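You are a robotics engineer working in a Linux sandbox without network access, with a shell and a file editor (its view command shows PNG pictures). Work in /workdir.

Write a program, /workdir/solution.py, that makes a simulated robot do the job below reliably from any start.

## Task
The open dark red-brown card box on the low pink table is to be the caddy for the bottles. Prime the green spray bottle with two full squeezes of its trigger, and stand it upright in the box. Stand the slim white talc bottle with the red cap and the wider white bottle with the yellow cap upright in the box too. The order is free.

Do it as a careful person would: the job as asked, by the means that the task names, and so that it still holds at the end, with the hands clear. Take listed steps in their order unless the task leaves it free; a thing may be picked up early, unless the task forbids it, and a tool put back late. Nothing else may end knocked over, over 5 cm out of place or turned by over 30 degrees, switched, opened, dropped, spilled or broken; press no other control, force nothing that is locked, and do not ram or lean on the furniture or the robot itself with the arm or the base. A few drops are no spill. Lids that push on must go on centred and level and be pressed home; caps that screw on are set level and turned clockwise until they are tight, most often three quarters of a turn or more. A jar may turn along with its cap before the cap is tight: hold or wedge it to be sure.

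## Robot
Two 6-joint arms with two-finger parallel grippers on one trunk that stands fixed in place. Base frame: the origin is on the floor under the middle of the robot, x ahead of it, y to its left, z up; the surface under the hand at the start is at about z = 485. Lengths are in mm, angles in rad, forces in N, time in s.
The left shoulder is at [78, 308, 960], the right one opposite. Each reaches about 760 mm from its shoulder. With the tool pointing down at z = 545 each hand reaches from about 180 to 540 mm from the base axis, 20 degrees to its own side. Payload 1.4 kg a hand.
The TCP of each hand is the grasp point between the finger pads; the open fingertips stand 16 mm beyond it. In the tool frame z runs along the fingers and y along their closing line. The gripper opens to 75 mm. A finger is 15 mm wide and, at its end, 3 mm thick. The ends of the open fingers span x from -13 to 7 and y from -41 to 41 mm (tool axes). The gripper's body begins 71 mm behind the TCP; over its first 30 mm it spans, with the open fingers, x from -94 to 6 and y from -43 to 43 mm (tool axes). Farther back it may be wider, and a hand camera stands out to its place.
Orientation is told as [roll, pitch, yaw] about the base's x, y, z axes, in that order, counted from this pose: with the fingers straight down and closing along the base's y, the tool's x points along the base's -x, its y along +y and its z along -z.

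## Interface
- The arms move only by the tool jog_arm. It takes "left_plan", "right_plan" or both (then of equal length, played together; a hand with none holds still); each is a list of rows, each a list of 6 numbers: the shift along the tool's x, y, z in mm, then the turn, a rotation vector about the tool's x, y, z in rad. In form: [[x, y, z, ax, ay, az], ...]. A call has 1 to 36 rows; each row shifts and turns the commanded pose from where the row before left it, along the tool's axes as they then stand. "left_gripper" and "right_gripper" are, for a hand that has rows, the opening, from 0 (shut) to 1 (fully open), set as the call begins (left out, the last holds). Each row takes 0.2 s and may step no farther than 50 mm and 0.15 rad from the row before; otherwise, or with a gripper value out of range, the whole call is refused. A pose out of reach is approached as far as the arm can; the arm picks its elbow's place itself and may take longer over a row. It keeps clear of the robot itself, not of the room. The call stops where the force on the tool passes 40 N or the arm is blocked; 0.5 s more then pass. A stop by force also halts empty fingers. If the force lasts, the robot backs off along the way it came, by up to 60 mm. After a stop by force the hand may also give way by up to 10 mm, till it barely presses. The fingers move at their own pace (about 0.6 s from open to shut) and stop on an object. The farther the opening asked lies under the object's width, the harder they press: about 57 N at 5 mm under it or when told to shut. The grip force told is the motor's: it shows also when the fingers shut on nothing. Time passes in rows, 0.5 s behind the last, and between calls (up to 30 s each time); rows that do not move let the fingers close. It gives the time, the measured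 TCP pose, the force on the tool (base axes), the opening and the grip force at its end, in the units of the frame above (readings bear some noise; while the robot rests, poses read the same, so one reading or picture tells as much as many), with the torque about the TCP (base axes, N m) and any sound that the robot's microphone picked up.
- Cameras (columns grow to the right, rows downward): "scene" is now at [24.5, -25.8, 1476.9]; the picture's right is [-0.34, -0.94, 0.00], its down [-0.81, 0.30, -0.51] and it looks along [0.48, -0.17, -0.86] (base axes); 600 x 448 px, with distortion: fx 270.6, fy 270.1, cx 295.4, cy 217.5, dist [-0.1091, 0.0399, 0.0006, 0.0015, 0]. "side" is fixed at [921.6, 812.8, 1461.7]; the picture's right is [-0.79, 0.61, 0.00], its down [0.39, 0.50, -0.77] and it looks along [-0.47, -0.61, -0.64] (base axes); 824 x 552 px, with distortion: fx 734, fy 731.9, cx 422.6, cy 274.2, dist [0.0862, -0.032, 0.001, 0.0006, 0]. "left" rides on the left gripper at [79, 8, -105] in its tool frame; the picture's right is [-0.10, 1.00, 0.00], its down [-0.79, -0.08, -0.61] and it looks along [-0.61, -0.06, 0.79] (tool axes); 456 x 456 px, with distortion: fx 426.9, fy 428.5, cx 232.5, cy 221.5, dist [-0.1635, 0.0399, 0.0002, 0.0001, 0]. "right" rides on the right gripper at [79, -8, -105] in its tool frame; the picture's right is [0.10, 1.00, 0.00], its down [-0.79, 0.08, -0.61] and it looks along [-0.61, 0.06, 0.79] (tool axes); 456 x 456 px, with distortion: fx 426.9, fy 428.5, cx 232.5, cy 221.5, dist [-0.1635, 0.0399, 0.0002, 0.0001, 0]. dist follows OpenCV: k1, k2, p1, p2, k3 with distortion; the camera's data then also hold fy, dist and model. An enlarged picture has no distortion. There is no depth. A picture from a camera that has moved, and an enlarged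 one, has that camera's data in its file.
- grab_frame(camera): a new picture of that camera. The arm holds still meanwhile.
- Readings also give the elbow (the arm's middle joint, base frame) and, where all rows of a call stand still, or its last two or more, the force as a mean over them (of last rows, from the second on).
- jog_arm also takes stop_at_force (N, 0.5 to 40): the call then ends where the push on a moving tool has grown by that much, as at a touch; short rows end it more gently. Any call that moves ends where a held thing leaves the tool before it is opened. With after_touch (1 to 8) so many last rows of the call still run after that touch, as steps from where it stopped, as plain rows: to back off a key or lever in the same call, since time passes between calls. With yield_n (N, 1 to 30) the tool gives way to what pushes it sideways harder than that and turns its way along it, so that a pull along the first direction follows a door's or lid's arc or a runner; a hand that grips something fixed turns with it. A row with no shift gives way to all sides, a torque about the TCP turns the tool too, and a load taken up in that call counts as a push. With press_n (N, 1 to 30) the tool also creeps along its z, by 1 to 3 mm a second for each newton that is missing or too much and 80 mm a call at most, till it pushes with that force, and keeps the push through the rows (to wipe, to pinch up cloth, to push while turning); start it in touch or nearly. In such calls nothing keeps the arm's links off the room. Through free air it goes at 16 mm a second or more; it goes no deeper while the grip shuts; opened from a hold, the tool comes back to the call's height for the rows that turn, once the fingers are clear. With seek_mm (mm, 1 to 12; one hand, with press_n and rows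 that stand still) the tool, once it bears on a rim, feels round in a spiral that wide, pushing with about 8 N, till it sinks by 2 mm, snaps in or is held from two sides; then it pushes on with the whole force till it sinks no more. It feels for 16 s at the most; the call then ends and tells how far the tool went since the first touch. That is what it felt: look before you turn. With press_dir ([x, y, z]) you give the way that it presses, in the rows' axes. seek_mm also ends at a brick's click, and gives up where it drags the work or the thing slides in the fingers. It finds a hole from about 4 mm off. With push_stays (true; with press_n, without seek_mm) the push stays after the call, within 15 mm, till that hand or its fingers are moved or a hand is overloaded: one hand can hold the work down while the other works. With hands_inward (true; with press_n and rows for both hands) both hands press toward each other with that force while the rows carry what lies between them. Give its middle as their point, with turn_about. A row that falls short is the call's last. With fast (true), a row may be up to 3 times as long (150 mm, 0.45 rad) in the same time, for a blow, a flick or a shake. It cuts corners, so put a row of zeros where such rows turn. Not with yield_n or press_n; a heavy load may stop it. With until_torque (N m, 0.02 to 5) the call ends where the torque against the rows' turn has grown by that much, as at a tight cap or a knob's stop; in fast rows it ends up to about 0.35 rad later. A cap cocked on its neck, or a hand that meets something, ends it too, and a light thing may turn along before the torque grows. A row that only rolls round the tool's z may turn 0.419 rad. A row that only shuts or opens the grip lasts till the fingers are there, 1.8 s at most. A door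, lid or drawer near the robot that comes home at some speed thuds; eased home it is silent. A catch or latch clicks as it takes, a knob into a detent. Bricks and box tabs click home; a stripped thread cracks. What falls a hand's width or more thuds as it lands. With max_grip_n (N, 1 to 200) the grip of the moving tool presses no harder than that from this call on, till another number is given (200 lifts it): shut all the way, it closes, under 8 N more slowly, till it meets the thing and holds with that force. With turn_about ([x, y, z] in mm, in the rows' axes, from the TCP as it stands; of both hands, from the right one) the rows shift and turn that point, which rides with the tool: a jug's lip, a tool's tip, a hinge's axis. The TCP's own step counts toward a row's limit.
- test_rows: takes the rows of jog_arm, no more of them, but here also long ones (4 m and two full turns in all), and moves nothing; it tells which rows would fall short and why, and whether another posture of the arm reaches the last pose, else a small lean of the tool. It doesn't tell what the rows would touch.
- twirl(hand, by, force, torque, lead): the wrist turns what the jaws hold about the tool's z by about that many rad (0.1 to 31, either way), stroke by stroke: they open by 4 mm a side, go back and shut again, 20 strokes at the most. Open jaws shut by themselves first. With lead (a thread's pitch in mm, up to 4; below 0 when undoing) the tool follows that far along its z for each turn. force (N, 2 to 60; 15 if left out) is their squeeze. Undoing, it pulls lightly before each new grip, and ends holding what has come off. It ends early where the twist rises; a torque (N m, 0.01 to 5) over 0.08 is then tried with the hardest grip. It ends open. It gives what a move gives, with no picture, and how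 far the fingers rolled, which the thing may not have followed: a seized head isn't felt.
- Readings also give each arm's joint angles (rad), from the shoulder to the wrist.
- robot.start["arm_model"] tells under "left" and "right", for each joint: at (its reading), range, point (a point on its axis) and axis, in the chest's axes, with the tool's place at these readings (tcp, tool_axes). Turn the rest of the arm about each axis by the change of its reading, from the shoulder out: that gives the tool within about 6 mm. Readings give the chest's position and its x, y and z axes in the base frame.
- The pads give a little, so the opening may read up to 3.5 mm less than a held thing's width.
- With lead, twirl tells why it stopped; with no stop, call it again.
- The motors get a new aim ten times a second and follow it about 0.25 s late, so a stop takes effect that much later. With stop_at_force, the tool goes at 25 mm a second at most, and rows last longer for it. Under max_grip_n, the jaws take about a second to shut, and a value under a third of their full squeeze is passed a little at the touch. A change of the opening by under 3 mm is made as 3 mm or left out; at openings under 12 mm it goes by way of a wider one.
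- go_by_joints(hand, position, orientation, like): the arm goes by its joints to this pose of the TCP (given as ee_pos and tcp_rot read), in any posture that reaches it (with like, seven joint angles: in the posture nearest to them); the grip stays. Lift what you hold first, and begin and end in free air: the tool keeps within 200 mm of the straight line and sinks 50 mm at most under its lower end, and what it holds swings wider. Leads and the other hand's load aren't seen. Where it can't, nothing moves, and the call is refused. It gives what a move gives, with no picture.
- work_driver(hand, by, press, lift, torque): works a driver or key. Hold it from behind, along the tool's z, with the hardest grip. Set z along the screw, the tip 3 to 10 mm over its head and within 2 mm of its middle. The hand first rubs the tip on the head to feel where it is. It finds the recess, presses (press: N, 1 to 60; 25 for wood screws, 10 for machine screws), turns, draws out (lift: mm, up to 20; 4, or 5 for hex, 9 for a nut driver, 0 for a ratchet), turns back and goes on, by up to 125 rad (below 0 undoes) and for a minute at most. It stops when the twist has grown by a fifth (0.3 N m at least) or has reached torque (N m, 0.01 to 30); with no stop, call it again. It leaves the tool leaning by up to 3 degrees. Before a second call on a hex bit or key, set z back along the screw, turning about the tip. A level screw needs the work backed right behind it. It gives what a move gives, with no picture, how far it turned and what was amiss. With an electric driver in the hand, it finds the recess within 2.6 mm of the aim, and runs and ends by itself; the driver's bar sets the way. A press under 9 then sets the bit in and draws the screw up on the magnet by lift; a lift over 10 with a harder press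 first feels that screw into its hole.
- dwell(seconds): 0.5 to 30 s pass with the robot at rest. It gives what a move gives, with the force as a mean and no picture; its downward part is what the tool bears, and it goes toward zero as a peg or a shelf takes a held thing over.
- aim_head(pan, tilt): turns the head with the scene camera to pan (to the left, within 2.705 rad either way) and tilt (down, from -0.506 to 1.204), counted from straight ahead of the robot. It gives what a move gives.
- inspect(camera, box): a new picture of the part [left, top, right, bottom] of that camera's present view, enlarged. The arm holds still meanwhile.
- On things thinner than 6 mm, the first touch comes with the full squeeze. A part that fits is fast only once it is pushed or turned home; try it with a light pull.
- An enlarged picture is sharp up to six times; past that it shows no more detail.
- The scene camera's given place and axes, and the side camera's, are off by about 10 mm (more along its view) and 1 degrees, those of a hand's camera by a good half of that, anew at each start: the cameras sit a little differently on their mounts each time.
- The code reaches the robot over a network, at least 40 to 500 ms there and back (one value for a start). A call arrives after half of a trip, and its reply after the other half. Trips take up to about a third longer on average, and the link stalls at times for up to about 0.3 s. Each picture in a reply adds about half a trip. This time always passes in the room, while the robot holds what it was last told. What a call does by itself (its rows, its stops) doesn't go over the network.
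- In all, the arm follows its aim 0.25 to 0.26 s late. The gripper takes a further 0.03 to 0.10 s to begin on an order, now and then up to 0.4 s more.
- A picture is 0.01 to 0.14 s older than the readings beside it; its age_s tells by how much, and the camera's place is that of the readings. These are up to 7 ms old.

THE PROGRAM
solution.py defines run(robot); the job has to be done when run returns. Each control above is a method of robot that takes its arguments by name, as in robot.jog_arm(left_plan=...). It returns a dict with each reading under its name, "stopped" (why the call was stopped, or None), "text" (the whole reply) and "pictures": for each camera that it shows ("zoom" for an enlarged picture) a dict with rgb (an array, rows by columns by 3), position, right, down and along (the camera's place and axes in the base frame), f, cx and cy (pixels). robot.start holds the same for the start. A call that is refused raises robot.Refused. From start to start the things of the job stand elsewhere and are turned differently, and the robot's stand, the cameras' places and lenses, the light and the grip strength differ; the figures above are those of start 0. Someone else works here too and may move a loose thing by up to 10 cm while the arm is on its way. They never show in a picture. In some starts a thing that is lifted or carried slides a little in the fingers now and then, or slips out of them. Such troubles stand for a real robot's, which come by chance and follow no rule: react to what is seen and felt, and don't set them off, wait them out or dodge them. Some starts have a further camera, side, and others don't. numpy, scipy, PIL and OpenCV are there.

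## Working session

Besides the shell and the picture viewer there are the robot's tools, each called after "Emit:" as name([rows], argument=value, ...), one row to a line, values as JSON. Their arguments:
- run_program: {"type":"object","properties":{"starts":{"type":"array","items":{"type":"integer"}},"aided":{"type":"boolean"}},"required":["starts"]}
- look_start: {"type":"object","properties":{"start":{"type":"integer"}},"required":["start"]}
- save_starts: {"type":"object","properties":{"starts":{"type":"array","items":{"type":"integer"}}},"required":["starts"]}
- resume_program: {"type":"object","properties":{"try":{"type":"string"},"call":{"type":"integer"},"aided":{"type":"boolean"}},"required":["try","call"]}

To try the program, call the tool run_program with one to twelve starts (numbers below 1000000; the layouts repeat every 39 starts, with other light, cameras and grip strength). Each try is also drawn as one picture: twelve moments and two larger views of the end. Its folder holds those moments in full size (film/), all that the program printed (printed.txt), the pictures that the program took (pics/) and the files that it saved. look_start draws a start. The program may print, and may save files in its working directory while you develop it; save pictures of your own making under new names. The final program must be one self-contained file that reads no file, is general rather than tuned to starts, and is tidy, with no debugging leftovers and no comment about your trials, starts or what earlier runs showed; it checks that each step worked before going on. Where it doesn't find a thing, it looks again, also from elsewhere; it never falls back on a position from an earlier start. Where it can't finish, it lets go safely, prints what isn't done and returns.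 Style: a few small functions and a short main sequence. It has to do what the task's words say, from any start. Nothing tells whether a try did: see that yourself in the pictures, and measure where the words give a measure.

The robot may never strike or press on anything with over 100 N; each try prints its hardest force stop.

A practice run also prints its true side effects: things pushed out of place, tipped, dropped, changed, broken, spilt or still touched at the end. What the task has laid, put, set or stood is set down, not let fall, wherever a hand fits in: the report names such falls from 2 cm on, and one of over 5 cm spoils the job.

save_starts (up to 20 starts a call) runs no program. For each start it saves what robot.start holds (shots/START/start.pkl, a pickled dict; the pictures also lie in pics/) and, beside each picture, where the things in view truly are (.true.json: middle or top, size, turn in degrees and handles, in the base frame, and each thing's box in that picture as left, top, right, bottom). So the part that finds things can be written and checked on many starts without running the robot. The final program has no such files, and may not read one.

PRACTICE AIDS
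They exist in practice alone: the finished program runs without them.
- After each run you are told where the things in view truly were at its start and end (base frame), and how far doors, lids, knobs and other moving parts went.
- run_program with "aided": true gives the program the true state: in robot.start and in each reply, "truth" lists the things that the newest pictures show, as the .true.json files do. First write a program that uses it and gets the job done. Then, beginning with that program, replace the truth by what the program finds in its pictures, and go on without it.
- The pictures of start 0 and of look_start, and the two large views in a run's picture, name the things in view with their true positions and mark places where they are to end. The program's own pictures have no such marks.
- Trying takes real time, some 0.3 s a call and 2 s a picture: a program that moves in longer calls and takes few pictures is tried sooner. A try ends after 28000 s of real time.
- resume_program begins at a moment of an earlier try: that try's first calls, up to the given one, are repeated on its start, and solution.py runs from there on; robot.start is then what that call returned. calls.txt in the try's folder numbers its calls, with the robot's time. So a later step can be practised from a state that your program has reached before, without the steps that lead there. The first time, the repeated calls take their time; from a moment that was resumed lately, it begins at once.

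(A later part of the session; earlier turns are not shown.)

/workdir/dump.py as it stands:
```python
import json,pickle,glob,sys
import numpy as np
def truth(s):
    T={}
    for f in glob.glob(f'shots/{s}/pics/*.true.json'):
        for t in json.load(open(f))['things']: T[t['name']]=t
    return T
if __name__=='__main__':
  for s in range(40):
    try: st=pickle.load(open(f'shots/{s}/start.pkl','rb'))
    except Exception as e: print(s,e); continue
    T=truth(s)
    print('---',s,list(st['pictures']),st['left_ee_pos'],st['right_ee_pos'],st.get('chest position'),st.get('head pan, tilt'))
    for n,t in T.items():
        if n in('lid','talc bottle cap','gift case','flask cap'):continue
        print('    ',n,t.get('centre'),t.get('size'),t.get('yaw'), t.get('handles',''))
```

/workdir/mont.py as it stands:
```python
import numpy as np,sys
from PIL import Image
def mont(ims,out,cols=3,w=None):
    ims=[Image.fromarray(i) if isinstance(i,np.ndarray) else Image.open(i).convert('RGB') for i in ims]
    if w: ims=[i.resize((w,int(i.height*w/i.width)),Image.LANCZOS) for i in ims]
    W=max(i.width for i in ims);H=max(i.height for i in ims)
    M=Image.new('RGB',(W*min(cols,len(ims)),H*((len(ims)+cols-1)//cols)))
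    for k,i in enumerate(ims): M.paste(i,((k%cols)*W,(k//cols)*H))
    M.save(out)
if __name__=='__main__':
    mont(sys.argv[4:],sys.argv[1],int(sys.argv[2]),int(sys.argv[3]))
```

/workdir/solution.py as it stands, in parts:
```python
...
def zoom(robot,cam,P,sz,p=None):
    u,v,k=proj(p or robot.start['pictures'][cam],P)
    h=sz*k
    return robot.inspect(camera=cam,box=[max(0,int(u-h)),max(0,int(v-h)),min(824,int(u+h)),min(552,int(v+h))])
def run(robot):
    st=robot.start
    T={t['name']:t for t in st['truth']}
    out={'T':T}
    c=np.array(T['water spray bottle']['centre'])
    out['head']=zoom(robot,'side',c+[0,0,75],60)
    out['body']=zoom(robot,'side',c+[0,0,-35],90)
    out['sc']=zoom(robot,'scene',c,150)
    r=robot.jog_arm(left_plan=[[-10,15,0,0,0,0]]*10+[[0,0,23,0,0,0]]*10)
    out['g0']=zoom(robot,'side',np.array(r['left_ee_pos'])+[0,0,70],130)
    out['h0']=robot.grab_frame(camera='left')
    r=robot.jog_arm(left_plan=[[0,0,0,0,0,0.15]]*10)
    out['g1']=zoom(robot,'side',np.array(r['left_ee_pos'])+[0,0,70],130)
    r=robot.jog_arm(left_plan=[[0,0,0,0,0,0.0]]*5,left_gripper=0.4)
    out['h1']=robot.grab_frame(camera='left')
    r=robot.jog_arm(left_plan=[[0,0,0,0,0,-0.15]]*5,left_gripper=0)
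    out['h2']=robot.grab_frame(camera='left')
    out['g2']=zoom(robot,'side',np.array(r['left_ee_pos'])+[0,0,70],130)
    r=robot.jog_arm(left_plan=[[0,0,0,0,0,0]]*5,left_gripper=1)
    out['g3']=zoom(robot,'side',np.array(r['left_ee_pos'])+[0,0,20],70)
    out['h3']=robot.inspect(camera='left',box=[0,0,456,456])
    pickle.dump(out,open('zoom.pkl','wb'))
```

View /workdir/pics/z.png

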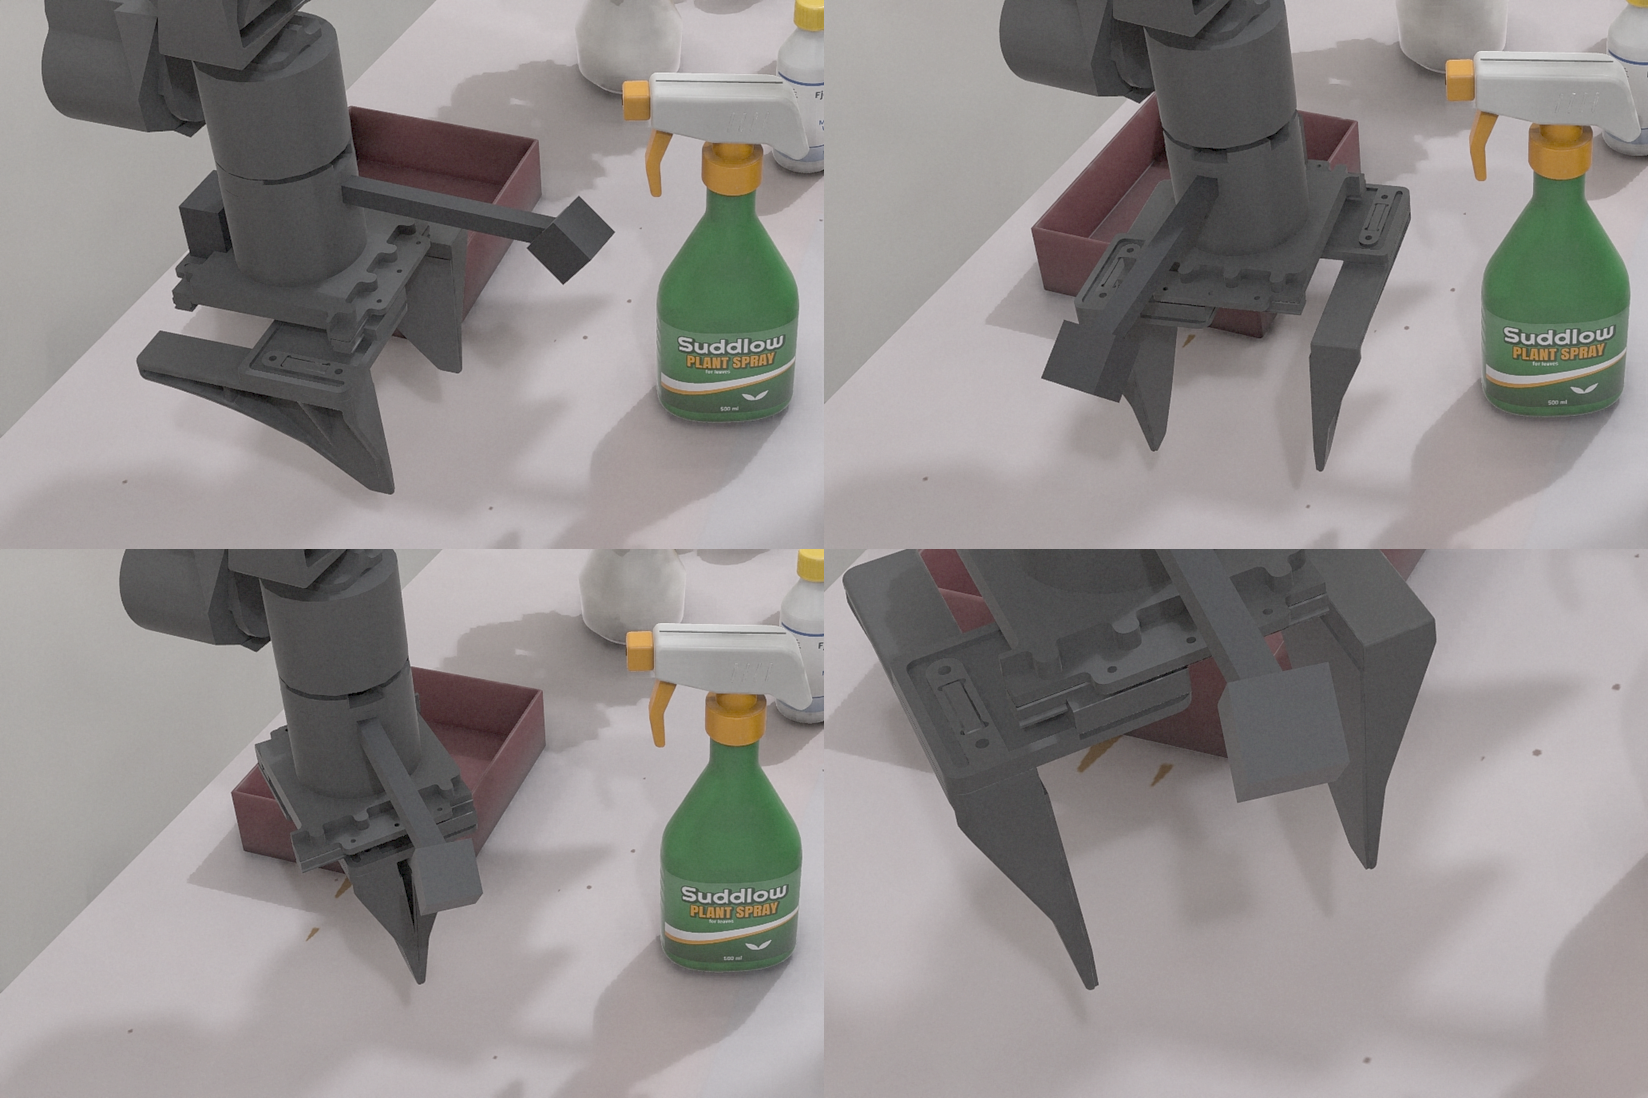

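View /workdir/pics/z2.png

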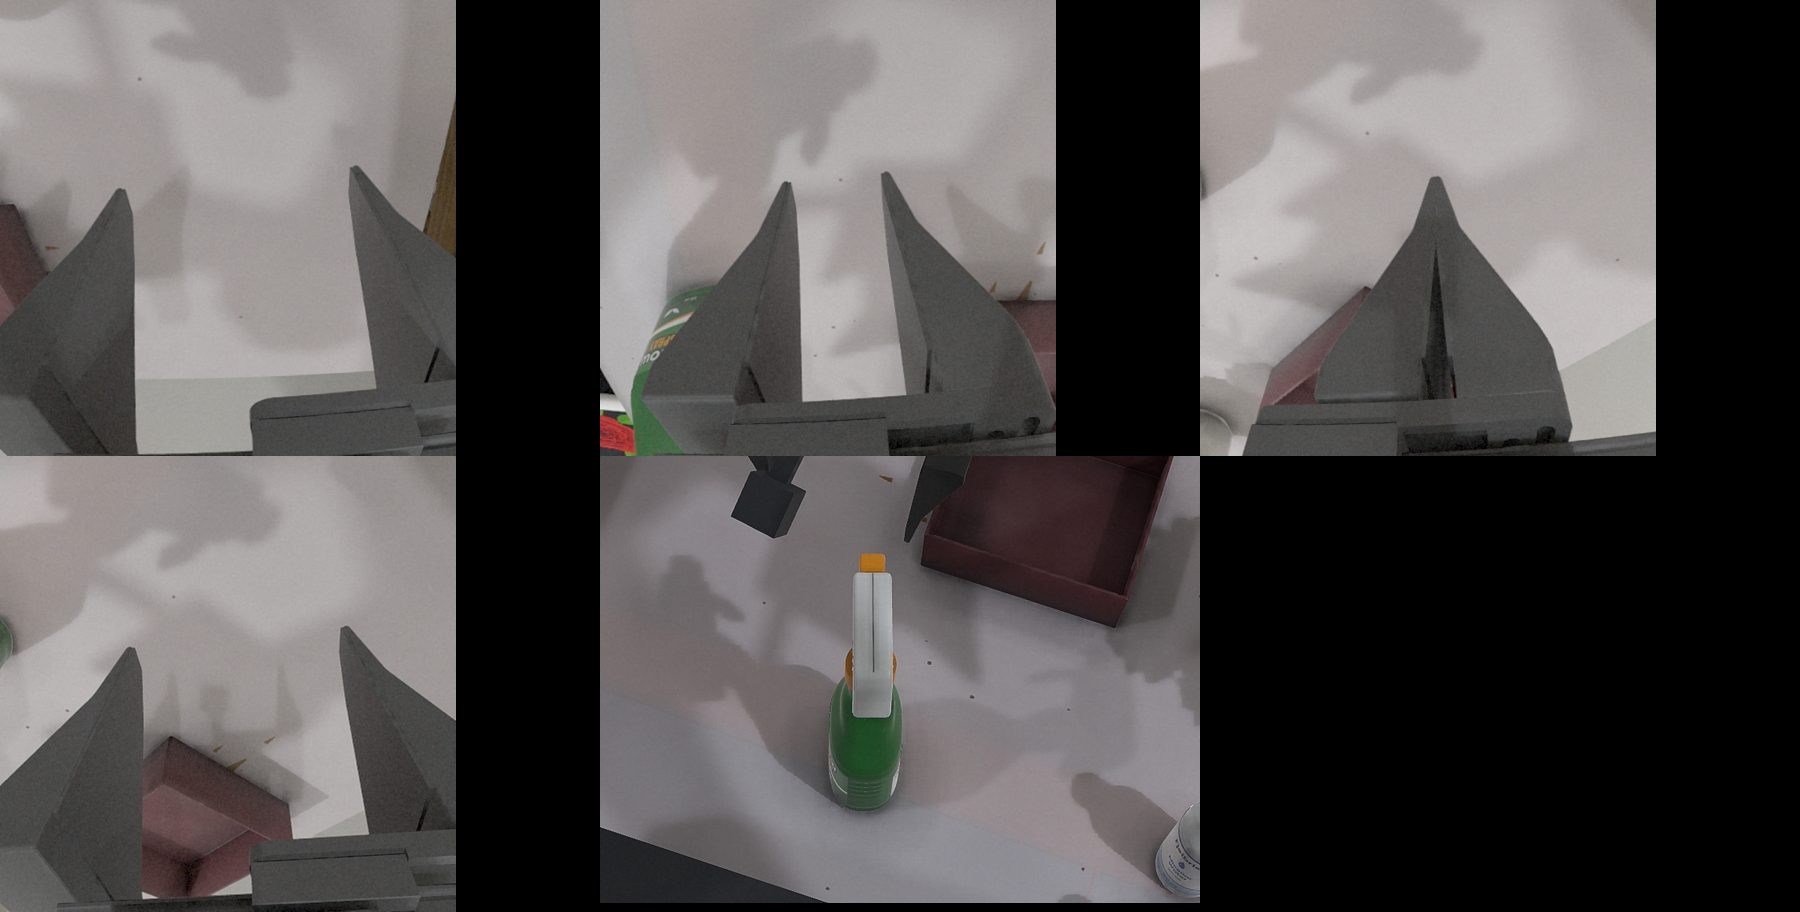

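```bash
cd /workdir; cat > geo.py <<'E'
import pickle,glob,numpy as np,cv2
from mont import *
o=pickle.load(open('runs/005_start1/zoom.pkl','rb'))
T=o['T'];sp=T['water spray bottle'];c=np.array(sp['centre']);y=np.radians(sp['yaw'])
ex=np.array([np.cos(y),np.sin(y),0]);ez=np.array([0,0,1.]);ey=np.cross(ez,ex)
def warp(p,O,ex,ez,xr,zr,k):
    X,Z=np.meshgrid(np.arange(xr[0],xr[1],1/k),np.arange(zr[1],zr[0],-1/k))
    P=O+X[...,None]*ex+Z[...,None]*ez-p['position']
    u=p['cx']+p['f']*(P@p['right'])/(P@p['along']);v=p['cy']+p['f']*(P@p['down'])/(P@p['along'])
    im=cv2.remap(p['rgb'],u.astype('f4'),v.astype('f4'),cv2.INTER_CUBIC)
    im=(255*(im/255.)**0.7).astype(np.uint8)
    for x in range(xr[0],xr[1],10):
        cv2.line(im,(int((x-xr[0])*k),0),(int((x-xr[0])*k),im.shape[0]),(0,0,255) if x%50 else (255,0,0),1);cv2.putText(im,str(x),(int((x-xr[0])*k),12),0,.4,(0,0,0))
    for z in range(zr[0],zr[1],10):
        cv2.line(im,(0,int((zr[1]-z)*k)),(im.shape[1],int((zr[1]-z)*k)),(0,0,255) if z%50 else (255,0,0),1);cv2.putText(im,str(z),(0,int((zr[1]-z)*k)),0,.4,(0,0,0))
    return im
if __name__=='__main__':
    O=np.array([c[0],c[1],485.])
    p=o['head']['pictures']['zoom'];d=c-p['position'];print(d@ex,d@ey,d[2])
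    a=warp(p,O,ex,ez,(-80,70),(120,260),7)
    b=warp(o['body']['pictures']['zoom'],O,ex,ez,(-70,70),(-30,190),4.4)
    mont([a,b],'pics/z.png',2)
E
python3 geo.py
```

```text
65.83826282082993 573.6166081528108 -488.4000000000001
```

View /workdir/pics/z.png

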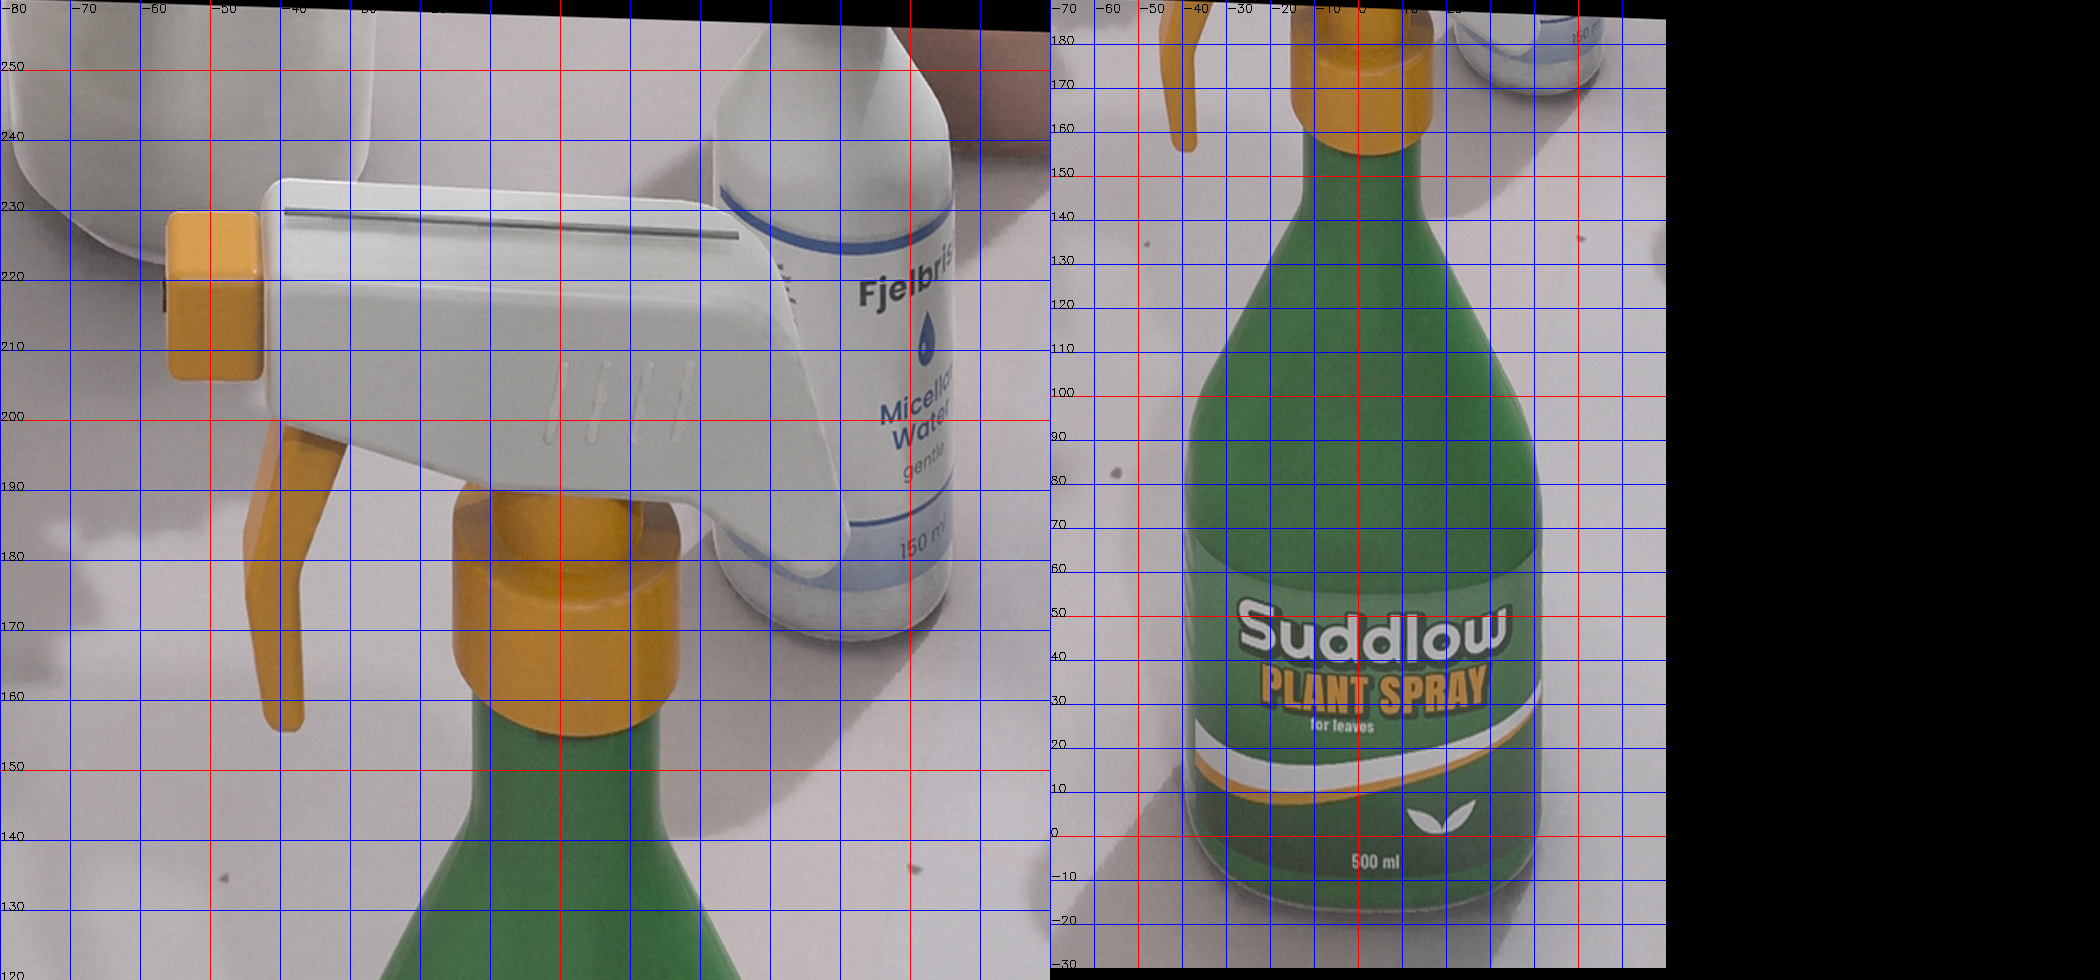

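```bash
cd /workdir
python3 - <<'E'
import pickle
o=pickle.load(open('runs/005_start1/zoom.pkl','rb'))
print(o['h2']['text']);print(o['h2']['truth'][:3]);print(o['sc']['text'])
from dump import *
from scipy.spatial.transform import Rotation as Rot
from scipy.optimize import least_squares
def proj(p,P,x):
    R=Rot.from_rotvec(x[3:]).as_matrix()@np.array([p['right'],p['down'],p['along']]).T
    c=(P-p['position']-x[:3])@R
    a=c[:,:2]/c[:,2:];r2=(a*a).sum(1,keepdims=True);k=p['dist']
    a=a*(1+k[0]*r2+k[1]*r2*r2)
    return a*[p['f'],p['fy']]+[p['cx'],p['cy']]
def corners(t):
    s=np.array([[i,j,k] for i in(-.5,.5) for j in(-.5,.5) for k in(-.5,.5)])*t['size']
    return s@Rot.from_euler('z',t['yaw'],degrees=True).as_matrix().T+t['centre']
for s in range(0,14):
    st=pickle.load(open(f'shots/{s}/start.pkl','rb'))
    for cam in('scene','left','right'):
        p=st['pictures'][cam];H,W=p['rgb'].shape[:2]
        th=[t for t in json.load(open(f'shots/{s}/pics/000_{cam}.true.json'))['things'] if 'box' in t and 'size' in t]
        def res(x):
            r=[]
            for t in th:
                u=proj(p,corners(t),x);b=np.r_[u.min(0),u.max(0)]
                ok=(np.array(t['box'])>1)&(np.array(t['box'])<np.array([W,H,W,H])-2)
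                r+=list((b-t['box'])[ok])
            return np.r_[r,x[:3]/30]
        if len(th)<3: continue
        f=least_squares(res,np.zeros(6),loss='soft_l1',x_scale=[1,1,1,.01,.01,.01])
        print(s,cam,len(th),f.x[:3].round(1),np.degrees(f.x[3:]).round(1),np.median(np.abs(f.fun)).round(1),p['f'])
E
```

```text
taken
[{'name': 'water spray bottle trigger', 'centre': [407.0, 110.0, 665.0], 'handles': [[414.0, 113.0, 660.0]], 'moves': 'turns', 'axis': [-0.32, 0.95, 0.0], 'pivot': [403.0, 109.0, 688.0], 'now': -0.0, 'shut_open': [0.0, 20.0]}, {'name': 'water spray bottle', 'centre': [378.0, 101.0, 597.0], 'size': [99.0, 52.0, 225.0], 'yaw': -161.0, 'tilt': 0, 'foot_top_z': [485.0, 710.0]}, {'name': 'gift case', 'top': [620.0, 24.0, 489.0], 'size': [144.0, 159.0], 'yaw': 179.0}]
4.47 times; it has an f, cx and cy of its own
0 scene 8 [ 70.2 -11.1 139.2] [1.4 6.  0.9] 2.1 270.6
0 right 4 [34.8 85.  97.4] [-12.8   5.4   4.1] 1.8 426.9
1 scene 10 [ 43.5 -22.8  71.8] [ 0.4  2.6 -0.4] 2.5 312.2
1 left 4 [ 11.6  10.1 113.6] [-0.9 10.3  7.4] 0.7 426.9
1 right 7 [ 74.6   2.3 100.9] [-1.  13.  -2.3] 5.3 426.9
2 scene 8 [ 73.8  30.4 102.4] [-0.7  5.4 -0.1] 2.5 326.1
2 left 4 [ 2.   2.3 51.9] [ 5.9  2.6 -5.6] 1.7 426.9
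3 scene 8 [ 67.   38.4 125.4] [-1.4  5.8 -0.3] 2.9 350.5
3 left 4 [ 0.7 -2.6 45. ] [ 1.1  1.6 -0.9] 1.5 426.9
3 right 4 [75.2 -3.7 66. ] [-1.9 11.8  5.3] 4.5 426.9
4 scene 9 [ 13.  109.4 107.5] [-6.3  2.4 -1.1] 3.6 348.2
4 left 6 [10.6 43.6 23.8] [-5.6  2.5  0.1] 8.1 426.9
4 right 9 [21.8 35.6 66.4] [-6.6  6.9 -6.2] 7.0 426.9
5 scene 10 [ 82.9  73.2 148.9] [-3.3  6.7 -2.4] 2.8 296.2
5 left 6 [ 18.9 -76.   62. ] [13.3  8.1 12.4] 3.1 426.9
5 right 7 [55.4  7.8 84.9] [-3.2  8.8  1.4] 6.0 426.9
6 scene 8 [128.8 -23.1 129.9] [0.8 9.8 1. ] 2.5 261.9
6 left 3 [74.4 44.1 41.3] [ 0.6 18.   2.4] 1.4 426.9
7 scene 11 [ 92.1 -17.6 130.8] [ 2.   7.2 -1.3] 3.4 252.5
7 left 5 [ 7.6 29.  46.5] [ 2.5  1.3 -6.4] 2.6 426.9
7 right 8 [-7.  18.5 86. ] [-3.8 -0.8  1.8] 5.6 426.9
8 scene 11 [ 99.8  -7.8 143.5] [ 1.6  7.7 -2.2] 4.4 300.8
8 right 9 [ 23.7  35.  112.5] [-7.4  6.8 -3.5] 11.0 426.9
9 scene 8 [ 64.  -51.7 147.2] [ 3.8  7.  -0.4] 2.8 332.3
9 left 4 [20.5 13.3 48.1] [ 3.7  6.4 -2.8] 0.9 426.9
9 right 5 [31.3 56.3 52.9] [-9.2  2.5  3.5] 8.7 426.9
10 scene 11 [61.  -5.4 74.9] [1.1 3.2 0.2] 2.3 285.9
10 left 4 [  1. -18.  37.] [3.8 1.4 0.5] 2.2 426.9
10 right 9 [ 66.   25.1 136.1] [-5.9 13.2 -0.6] 5.4 426.9
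11 scene 11 [33.  -6.8 48.6] [ 0.7  1.3 -0.1] 1.6 289.8
11 right 9 [36.2  4.5 64.5] [ 0.2  8.  -0.6] 3.7 426.9
12 scene 11 [64.2  9.3 71.4] [ 0.   3.6 -2.1] 3.0 350.5
12 right 9 [60.6  8.2 95.4] [-5.8 11.3  1.1] 7.4 426.9
13 scene 8 [101.5   6.1 126.2] [ 0.4  7.5 -0.5] 2.2 279.9
13 right 3 [271.4 145.  171.1] [-17.5  29.3   2.4] 5.3 426.9
```

```bash
cd /workdir; mkdir -p src; cat > src/kin.py <<'E'
import time

import cv2
import numpy as np
from scipy.spatial.transform import Rotation

TABLE = 485.0
UP = np.array([0.0, 0.0, 1.0])
TOOL_DOWN = np.diag([-1.0, 1.0, -1.0])
BASE = {"left": np.array([60.0, 300.0, 960.0]), "right": np.array([60.0, -300.0, 960.0])}
SHOULDER, UPPER, FORE, CRANK, WRIST = 20.0, 264.0, 252.2, 0.2402, 74.0
WRIST_TO_TCP = np.array([44.5, 0.0, 166.0])
LOW = np.array([-2.5, -1.53, 0.24, -1.53, -1.53, -2.05])
HIGH = np.array([2.5, 2.05, 3.05, 1.53, 1.53, 2.05])


def turn(vector):
    return Rotation.from_rotvec(vector).as_matrix()


def pose(position=(0, 0, 0), rotation=np.eye(3)):
    position, rotation = np.asarray(position, float), np.asarray(rotation, float)
    T = np.zeros(np.broadcast_shapes(position.shape[:-1], rotation.shape[:-2]) + (4, 4))
    T[..., :3, :3], T[..., :3, 3], T[..., 3, 3] = rotation, position, 1
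    return T


def apply(T, points):
    return points @ np.swapaxes(T[..., :3, :3], -1, -2) + T[..., None, :3, 3]


def dot(a, b):
    return (a * b).sum(-1)


def tool_axes(heading, tilt, flip=False):
    """Fingers closing level, leaning from straight down toward the heading; flipped puts the camera on top."""
    return turn(UP * heading) @ turn([0, -tilt, 0]) @ TOOL_DOWN @ turn(UP * np.pi * flip)


def forward(side, q):
    R = turn(UP * q[0])
    p = BASE[side] + R @ [SHOULDER, 0, 0]
    for length, angle in ((UPPER, q[1]), (FORE, q[1] + q[2] - CRANK), (WRIST, q[1] + q[2] + q[3])):
        p = p + R @ [length * np.sin(angle), 0, length * np.cos(angle)]
    R = R @ turn([0, q[1] + q[2] + q[3], 0]) @ turn([-q[4], 0, 0]) @ turn(UP * q[5])
    return pose(p + R @ WRIST_TO_TCP, R)


def inverse(side, T):
    """Joint angles for tool poses (any leading shape); the elbow is at its straight limit where out of reach."""
    x, z = T[..., :3, 0], T[..., :3, 2]
    w = T[..., :3, 3] - T[..., :3, :3] @ WRIST_TO_TCP - BASE[side]
    swing = np.arctan2(w[..., 1], w[..., 0])
    out = np.stack([np.cos(swing), np.sin(swing), 0 * swing], -1)
    pitch = np.arctan2(dot(z, out), z[..., 2]) % (2 * np.pi)
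    r = dot(w, out) - SHOULDER - WRIST * np.sin(pitch)
    h = w[..., 2] - WRIST * np.cos(pitch)
    bend = np.arccos(np.clip((r * r + h * h - UPPER ** 2 - FORE ** 2) / (2 * UPPER * FORE), -1, 1))
    lift = np.arctan2(r, h) - np.arctan2(FORE * np.sin(bend), UPPER + FORE * np.cos(bend))
    x0 = out * np.cos(pitch)[..., None] - UP * np.sin(pitch)[..., None]
    roll = np.arctan2(dot(x, np.cross(z, x0)), dot(x, x0))
    yaw = np.arcsin(np.clip(dot(z, np.cross(UP, out)), -1, 1))
    return np.stack([swing, lift, bend + CRANK, pitch - lift - bend - CRANK, yaw, roll], -1)


def read_pose(reply, side):
    return pose(reply[side + "_ee_pos"], Rotation.from_euler("xyz", reply[side + "_tcp_rot"]).as_matrix() @ TOOL_DOWN)


def step_between(A, B):
    D = np.linalg.inv(A) @ B
    return np.r_[D[:3, 3], Rotation.from_matrix(D[:3, :3]).as_rotvec()]
E
cat > exp1.py <<'E'
import pickle
def jpath(side,A,B):
    qa,qb=inverse(side,A),inverse(side,B)
    for n in range(1,200):
        P=[forward(side,qa+(qb-qa)*k/n) for k in range(n+1)]
        rows=[step_between(a,b) for a,b in zip(P,P[1:])]
        if all(np.linalg.norm(r[:3])<35 and np.linalg.norm(r[3:])<.12 for r in rows): return rows
def run(robot):
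    st=robot.start;T={t['name']:t for t in st['truth']}
    log=[];pics=[]
    aim={s:read_pose(st,s) for s in BASE}
    rng=np.random.default_rng(0)
    def go(side,B):
        rows=jpath(side,aim[side],B)
        for i in range(0,len(rows),36):
            r=robot.jog_arm(**{side+'_plan':[list(map(float,x)) for x in rows[i:i+36]]})
        if r['stopped']: print(r['stopped'])
        aim[side]=B
        log.append((side,B,{k:v for k,v in r.items() if k!='truth'}))
        return r
    park={'left':pose([330,400,900],tool_axes(.35,0)),'right':pose([330,-400,900],tool_axes(-.35,0))}
    for s in BASE: go(s,park[s])
    robot.aim_head(pan=0,tilt=1.15)
    sc=robot.grab_frame(camera='scene')['pictures']['scene']
    sp=np.array(T['water spray bottle']['centre']);bx=np.array(T['keepsake box']['centre'])
    for side in BASE:
        n=0
        while n<9:
            R=tool_axes(rng.uniform(-2,2),rng.uniform(0,.5),rng.random()<.2)
            tgt=(sp+bx)/2 if n%2 else bx
            d=R@np.array([-.38,0,.92])
            p=tgt-d*(rng.uniform(870,950)-tgt[2])/-d[2]-R@[79,0,-105]
            B=pose(p,R);q=inverse(side,B)
            if p[2]<770 or p[0]<300 or p[0]>600 or np.any(q<LOW+.2) or np.any(q>HIGH-.2) or abs(p[1])>300: continue
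            n+=1
            r=go(side,B)
            pics.append((side,{k:v for k,v in r.items() if k!='truth'},robot.grab_frame(camera=side)['pictures'][side]))
            if n%3==0:
                for k in range(3):
                    r=go(side,pose(rng.normal(0,4,3))@aim[side])
                r=robot.dwell(seconds=1);log.append((side,aim[side],r))
        go(side,park[side])
    pickle.dump((st,T,log,pics,sc),open('d.pkl','wb'))
E
cat src/kin.py exp1.py > solution.py
python3 - <<'E'
import pickle,sys
sys.path.insert(0,'src')
from kin import *
for s in (0,3,7):
    st=pickle.load(open(f'shots/{s}/start.pkl','rb'))
    for side in BASE:
        T=read_pose(st,side);q=inverse(side,T)
        print(q.round(3),st[side+'_joint angles'],np.abs(forward(side,q)-T).max())
T=pose([400,100,700],tool_axes(1,.6,True));q=inverse('left',T);print(q,np.abs(forward('left',q)-T).max())
E
```

```text
[0.414 0.757 1.759 0.637 0.01  0.409] [-0.415, 0.756, 0.0, 1.761, 0.637, 1.581, -0.408] 1.231653667943533e-16
[0.064 0.429 2.039 0.681 0.008 0.066] [0.065, 0.426, 0.0, 2.042, 0.681, 1.564, 0.066] 1.1368683772161603e-13
[-0.511  0.753  1.571  0.81   0.004 -0.507] [0.511, 0.75, 0.0, 1.573, 0.81, 1.576, 0.506] 1.1368683772161603e-13
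[ 0.374  0.643  1.888  0.605 -0.004  0.374] [0.375, 0.641, 0.0, 1.89, 0.606, 1.576, 0.374] 5.684341886080802e-14
[-0.341  0.87   1.592  0.67   0.006 -0.339] [0.342, 0.867, 0.0, 1.593, 0.672, 1.576, 0.34] 2.2737367544323206e-13
[0.304 0.561 1.8   0.791 0.006 0.304] [0.305, 0.559, 0.0, 1.803, 0.791, 1.564, 0.304] 1.1368683772161603e-13
[-0.85479148  1.12413626  1.53690496  0.66994431  0.57284489  1.23086828] 1.2789769243681803e-13
```

Emit:
run_program(starts=[1,14], aided=true)

```text
start 1: the program ran to its end; ended at 90 s after 66 calls; force stops 0; side effects: none; picture: runs/006_start1/film.png
truly, at the start (base frame, mm): water spray bottle trigger middle [407.0, 110.0, 665.0], turned to -0.0 degrees (shut 0.0, open 20.0); water spray bottle middle [378.0, 101.0, 597.0], turned -161.0 degrees; gift case top [620.0, 24.0, 489.0], turned 179.0 degrees; talc bottle middle [284.0, -153.0, 538.0], turned 104.0 degrees; micellar water bottle middle [369.0, -155.0, 551.0], turned -122.0 degrees; flask cap middle [358.0, -330.0, 703.0], turned 90.0 degrees; lid middle [369.0, -155.0, 612.0], turned -122.0 degrees; talc bottle cap middle [284.0, -153.0, 585.0], turned 104.0 degrees; white silk posy middle [525.0, -231.0, 597.0], turned 90.0 degrees; vacuum flask middle [358.0, -330.0, 596.0], turned 90.0 degrees; small vase middle [530.0, -230.0, 533.0], turned 90.0 degrees; keepsake box middle [620.0, 24.0, 510.0], turned 179.0 degrees
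truly, at the end (base frame, mm): water spray bottle trigger middle [407.0, 110.0, 665.0], turned to -0.0 degrees (shut 0.0, open 20.0); water spray bottle middle [378.0, 101.0, 597.0], turned -161.0 degrees; gift case top [620.0, 24.0, 489.0], turned 179.0 degrees; talc bottle middle [284.0, -153.0, 538.0], turned 104.0 degrees; micellar water bottle middle [369.0, -155.0, 551.0], turned -122.0 degrees; flask cap middle [358.0, -330.0, 703.0], turned 90.0 degrees; vacuum flask middle [358.0, -330.0, 596.0], turned 90.0 degrees; white silk posy middle [525.0, -231.0, 597.0], turned 90.0 degrees; soft handbag middle [531.0, 700.0, 823.0]; lid middle [369.0, -155.0, 612.0], turned -122.0 degrees; talc bottle cap middle [284.0, -153.0, 585.0], turned 104.0 degrees; bubble tissue box middle [538.0, -462.0, 533.0], turned 87.0 degrees; pink shoulder strap middle [612.0, 698.0, 782.0]
truly, parts that move: water spray bottle trigger turns from 0 (shut) to 20 (open) degrees: -0 at the start, -0 to -0 on the way, -0 at the end

start 14: the program ran to its end; ended at 111 s after 66 calls; force stops 0; side effects: none; picture: runs/006_start14/film.png
truly, at the start (base frame, mm): water spray bottle trigger middle [522.0, 54.0, 665.0], turned to -0.0 degrees (shut 0.0, open 20.0); water spray bottle middle [496.0, 37.0, 597.0], turned -147.0 degrees; gift case top [585.0, -114.0, 489.0], turned -92.0 degrees; talc bottle middle [382.0, -146.0, 538.0], turned -161.0 degrees; micellar water bottle middle [397.0, -4.0, 551.0], turned 16.0 degrees; white silk posy middle [317.0, -283.0, 597.0], turned 45.0 degrees; lid middle [397.0, -4.0, 612.0], turned 16.0 degrees; talc bottle cap middle [382.0, -146.0, 585.0], turned -161.0 degrees; flask cap middle [129.0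, -235.0, 703.0], turned 45.0 degrees; small vase middle [322.0, -286.0, 533.0], turned 45.0 degrees; vacuum flask middle [129.0, -235.0, 596.0], turned 45.0 degrees; keepsake box middle [585.0, -114.0, 510.0], turned -92.0 degrees; bubble tissue box middle [163.0, -456.0, 533.0], turned 42.0 degrees
truly, at the end (base frame, mm): water spray bottle trigger middle [522.0, 54.0, 665.0], turned to -0.0 degrees (shut 0.0, open 20.0); water spray bottle middle [496.0, 37.0, 597.0], turned -147.0 degrees; gift case top [585.0, -114.0, 489.0], turned -92.0 degrees; talc bottle middle [382.0, -146.0, 538.0], turned -161.0 degrees; micellar water bottle middle [397.0, -4.0, 551.0], turned 16.0 degrees; white silk posy middle [317.0, -283.0, 597.0], turned 45.0 degrees; flask cap middle [129.0, -235.0, 703.0], turned 45.0 degrees; small vase middle [322.0, -286.0, 533.0], turned 45.0 degrees; bubble tissue box middle [163.0, -456.0, 533.0], turned 42.0 degrees; talc bottle cap middle [382.0, -146.0, 585.0], turned -161.0 degrees; vacuum flask middle [129.0, -235.0, 596.0], turned 45.0 degrees
truly, parts that move: water spray bottle trigger turns from 0 (shut) to 20 (open) degrees: -0 at the start, -0 to -0 on the way, -0 at the end
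```

```bash
cd /workdir; python3 - <<'E'
import pickle,sys
sys.path.insert(0,'src')
from kin import *
from mont import *
np.set_printoptions(suppress=True,linewidth=200)
for s in(1,14):
    st,T,log,pics,sc=pickle.load(open(f'runs/006_start{s}/d.pkl','rb'))
    last={k:inverse(k,read_pose(st,k)) for k in BASE}
    for side,B,r in log[:26 if s==1 else 0]:
        M=read_pose(r,side);q=inverse(side,M);qa=inverse(side,B)
        print(side[0],'dq',((qa-last[side])*1000).round().astype(int),'lag',((qa-q)*1000).round().astype(int),'dp',(B-M)[:3,3].round(1),'F',r[side+'_wrist_force'])
        last[side]=qa
    if s==1: mont([p[2]['rgb'] for p in pics],'pics/z.png',6,330)
E
```

```text
l dq [ 819 -328  233  104   -7  465] lag [-2 -6 -1 12 -1  4] dp [-1.8 -1.4  2.2] F [4.1, 0.8, 0.7]
r dq [-759 -262   93  178   -7 -407] lag [ -7  -7   2   7   5 -11] dp [-2.4 -0.8  1.8] F [4.1, -0.5, -1.2]
l dq [-1322   334  -119  -422   422 -1102] lag [-6 16 -5 -9  8 -4] dp [ 0.2 -2.4 -4.4] F [-2.4, 4.2, 1.0]
l dq [ 593  393 -755  565 -484 2609] lag [ 1  8  3 -2 -2  6] dp [-1.1  0.8 -4.5] F [-9.3, 3.8, -0.7]
l dq [ -497  -698  1111  -725   381 -2276] lag [ -3 -10  10 -11   4  -3] dp [-0.3 -0.4  1.2] F [0.8, 0.2, -0.4]
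l dq [  0 -38  25  12   0   0] lag [ -4 -14  11  -1   4  -4] dp [-2.2  1.   1.8] F [3.1, -5.2, -1.6]
l dq [ 9  6 -2 -7 -3  9] lag [ 3 -9 10 -6  1  3] dp [0.1 1.8 0.8] F [1.3, -2.3, -0.2]
l dq [ 29 -23  -2  16  -9  29] lag [ 6 -7  2  7 -7  7] dp [-0.6  2.1  1.3] F [1.4, -3.3, -0.8]
l dq [0 0 0 0 0 0] lag [ 6 -8  3  6 -8  8] dp [-0.6  2.   1.4] F [0.7, -2.8, -1.2]
l dq [  440   768  -978   504  -471 -1047] lag [  0  15 -10   9  -5  -7] dp [-1.3 -0.1 -4.3] F [-1.5, 1.5, 1.7]
l dq [-256 -266  295 -210  321 1150] lag [ -4 -14   3  -5   5   4] dp [ 1.1 -1.9  5.5] F [0.2, 0.9, 0.6]
l dq [ 601 -459  722 -267 -496 1607] lag [  7  -7   4   0 -11  15] dp [0.3 0.9 1.5] F [5.8, -1.1, -1.8]
l dq [ 10  -2  27 -22  -2  11] lag [  6 -10   8  -3 -11   9] dp [-0.6  0.2  1.4] F [5.1, 0.1, -0.3]
l dq [  8  13  26 -37  -2   8] lag [  5   3   6  -1 -11   7] dp [-2.2 -0.1 -1.9] F [0.8, -1.0, 2.5]
l dq [-7  4 -7  1  2 -8] lag [  2   5  -2   2 -10   2] dp [-0.4 -1.1 -0.9] F [-2.4, 0.5, 0.7]
l dq [0 0 0 0 0 0] lag [  1   5  -2   1 -10   1] dp [-0.4 -1.3 -1. ] F [-1.9, 0.4, 0.1]
l dq [ -739   668 -1233   656   591 -2102] lag [-4  7  0  1  5 -6] dp [-1.7 -0.3 -3.6] F [-8.5, 9.8, -1.0]
l dq [ 414 -527  914 -448 -344 1580] lag [  2 -11   6  -7  -9   3] dp [ 0.6 -0.8  2.3] F [4.7, -3.1, -0.5]
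l dq [ 163  185 -178  -96 -129  199] lag [ 1  7  0 -9 -9  5] dp [ 1.  -1.1 -2.4] F [-1.4, -1.4, 1.1]
l dq [  0 -19  35 -15   0   0] lag [  2 -13  16 -11  -8   3] dp [-1.2 -0.3  1.7] F [4.4, -0.4, -0.2]
l dq [-25 -14  14  -6   7 -25] lag [ -8 -19  14 -13  -3  -9] dp [-0.2 -4.3  4.7] F [4.8, 0.0, -0.7]
l dq [-6 -1  6 -6  2 -6] lag [ -7 -16   9 -10  -1  -9] dp [ 0.5 -3.5  4.6] F [4.1, -1.1, -0.9]
l dq [0 0 0 0 0 0] lag [ -6 -16   9 -10  -2  -9] dp [ 0.6 -3.4  4.6] F [3.3, -0.3, -2.0]
l dq [ 586 -325  100  505  216 -638] lag [  1 -18  10   7   5 -12] dp [-3.9 -0.8  3.1] F [1.6, 0.4, -0.8]
r dq [  461   531  -721    46   303 -1116] lag [ 5 11 -8  2  3 -2] dp [ 0.5  3.  -2.6] F [-7.9, -0.7, -0.9]
r dq [ 337 -501 1052 -781  -83  613] lag [  8 -15  11  -6  -9  10] dp [-1.7  1.   2.4] F [-0.7, -1.6, -0.9]
```

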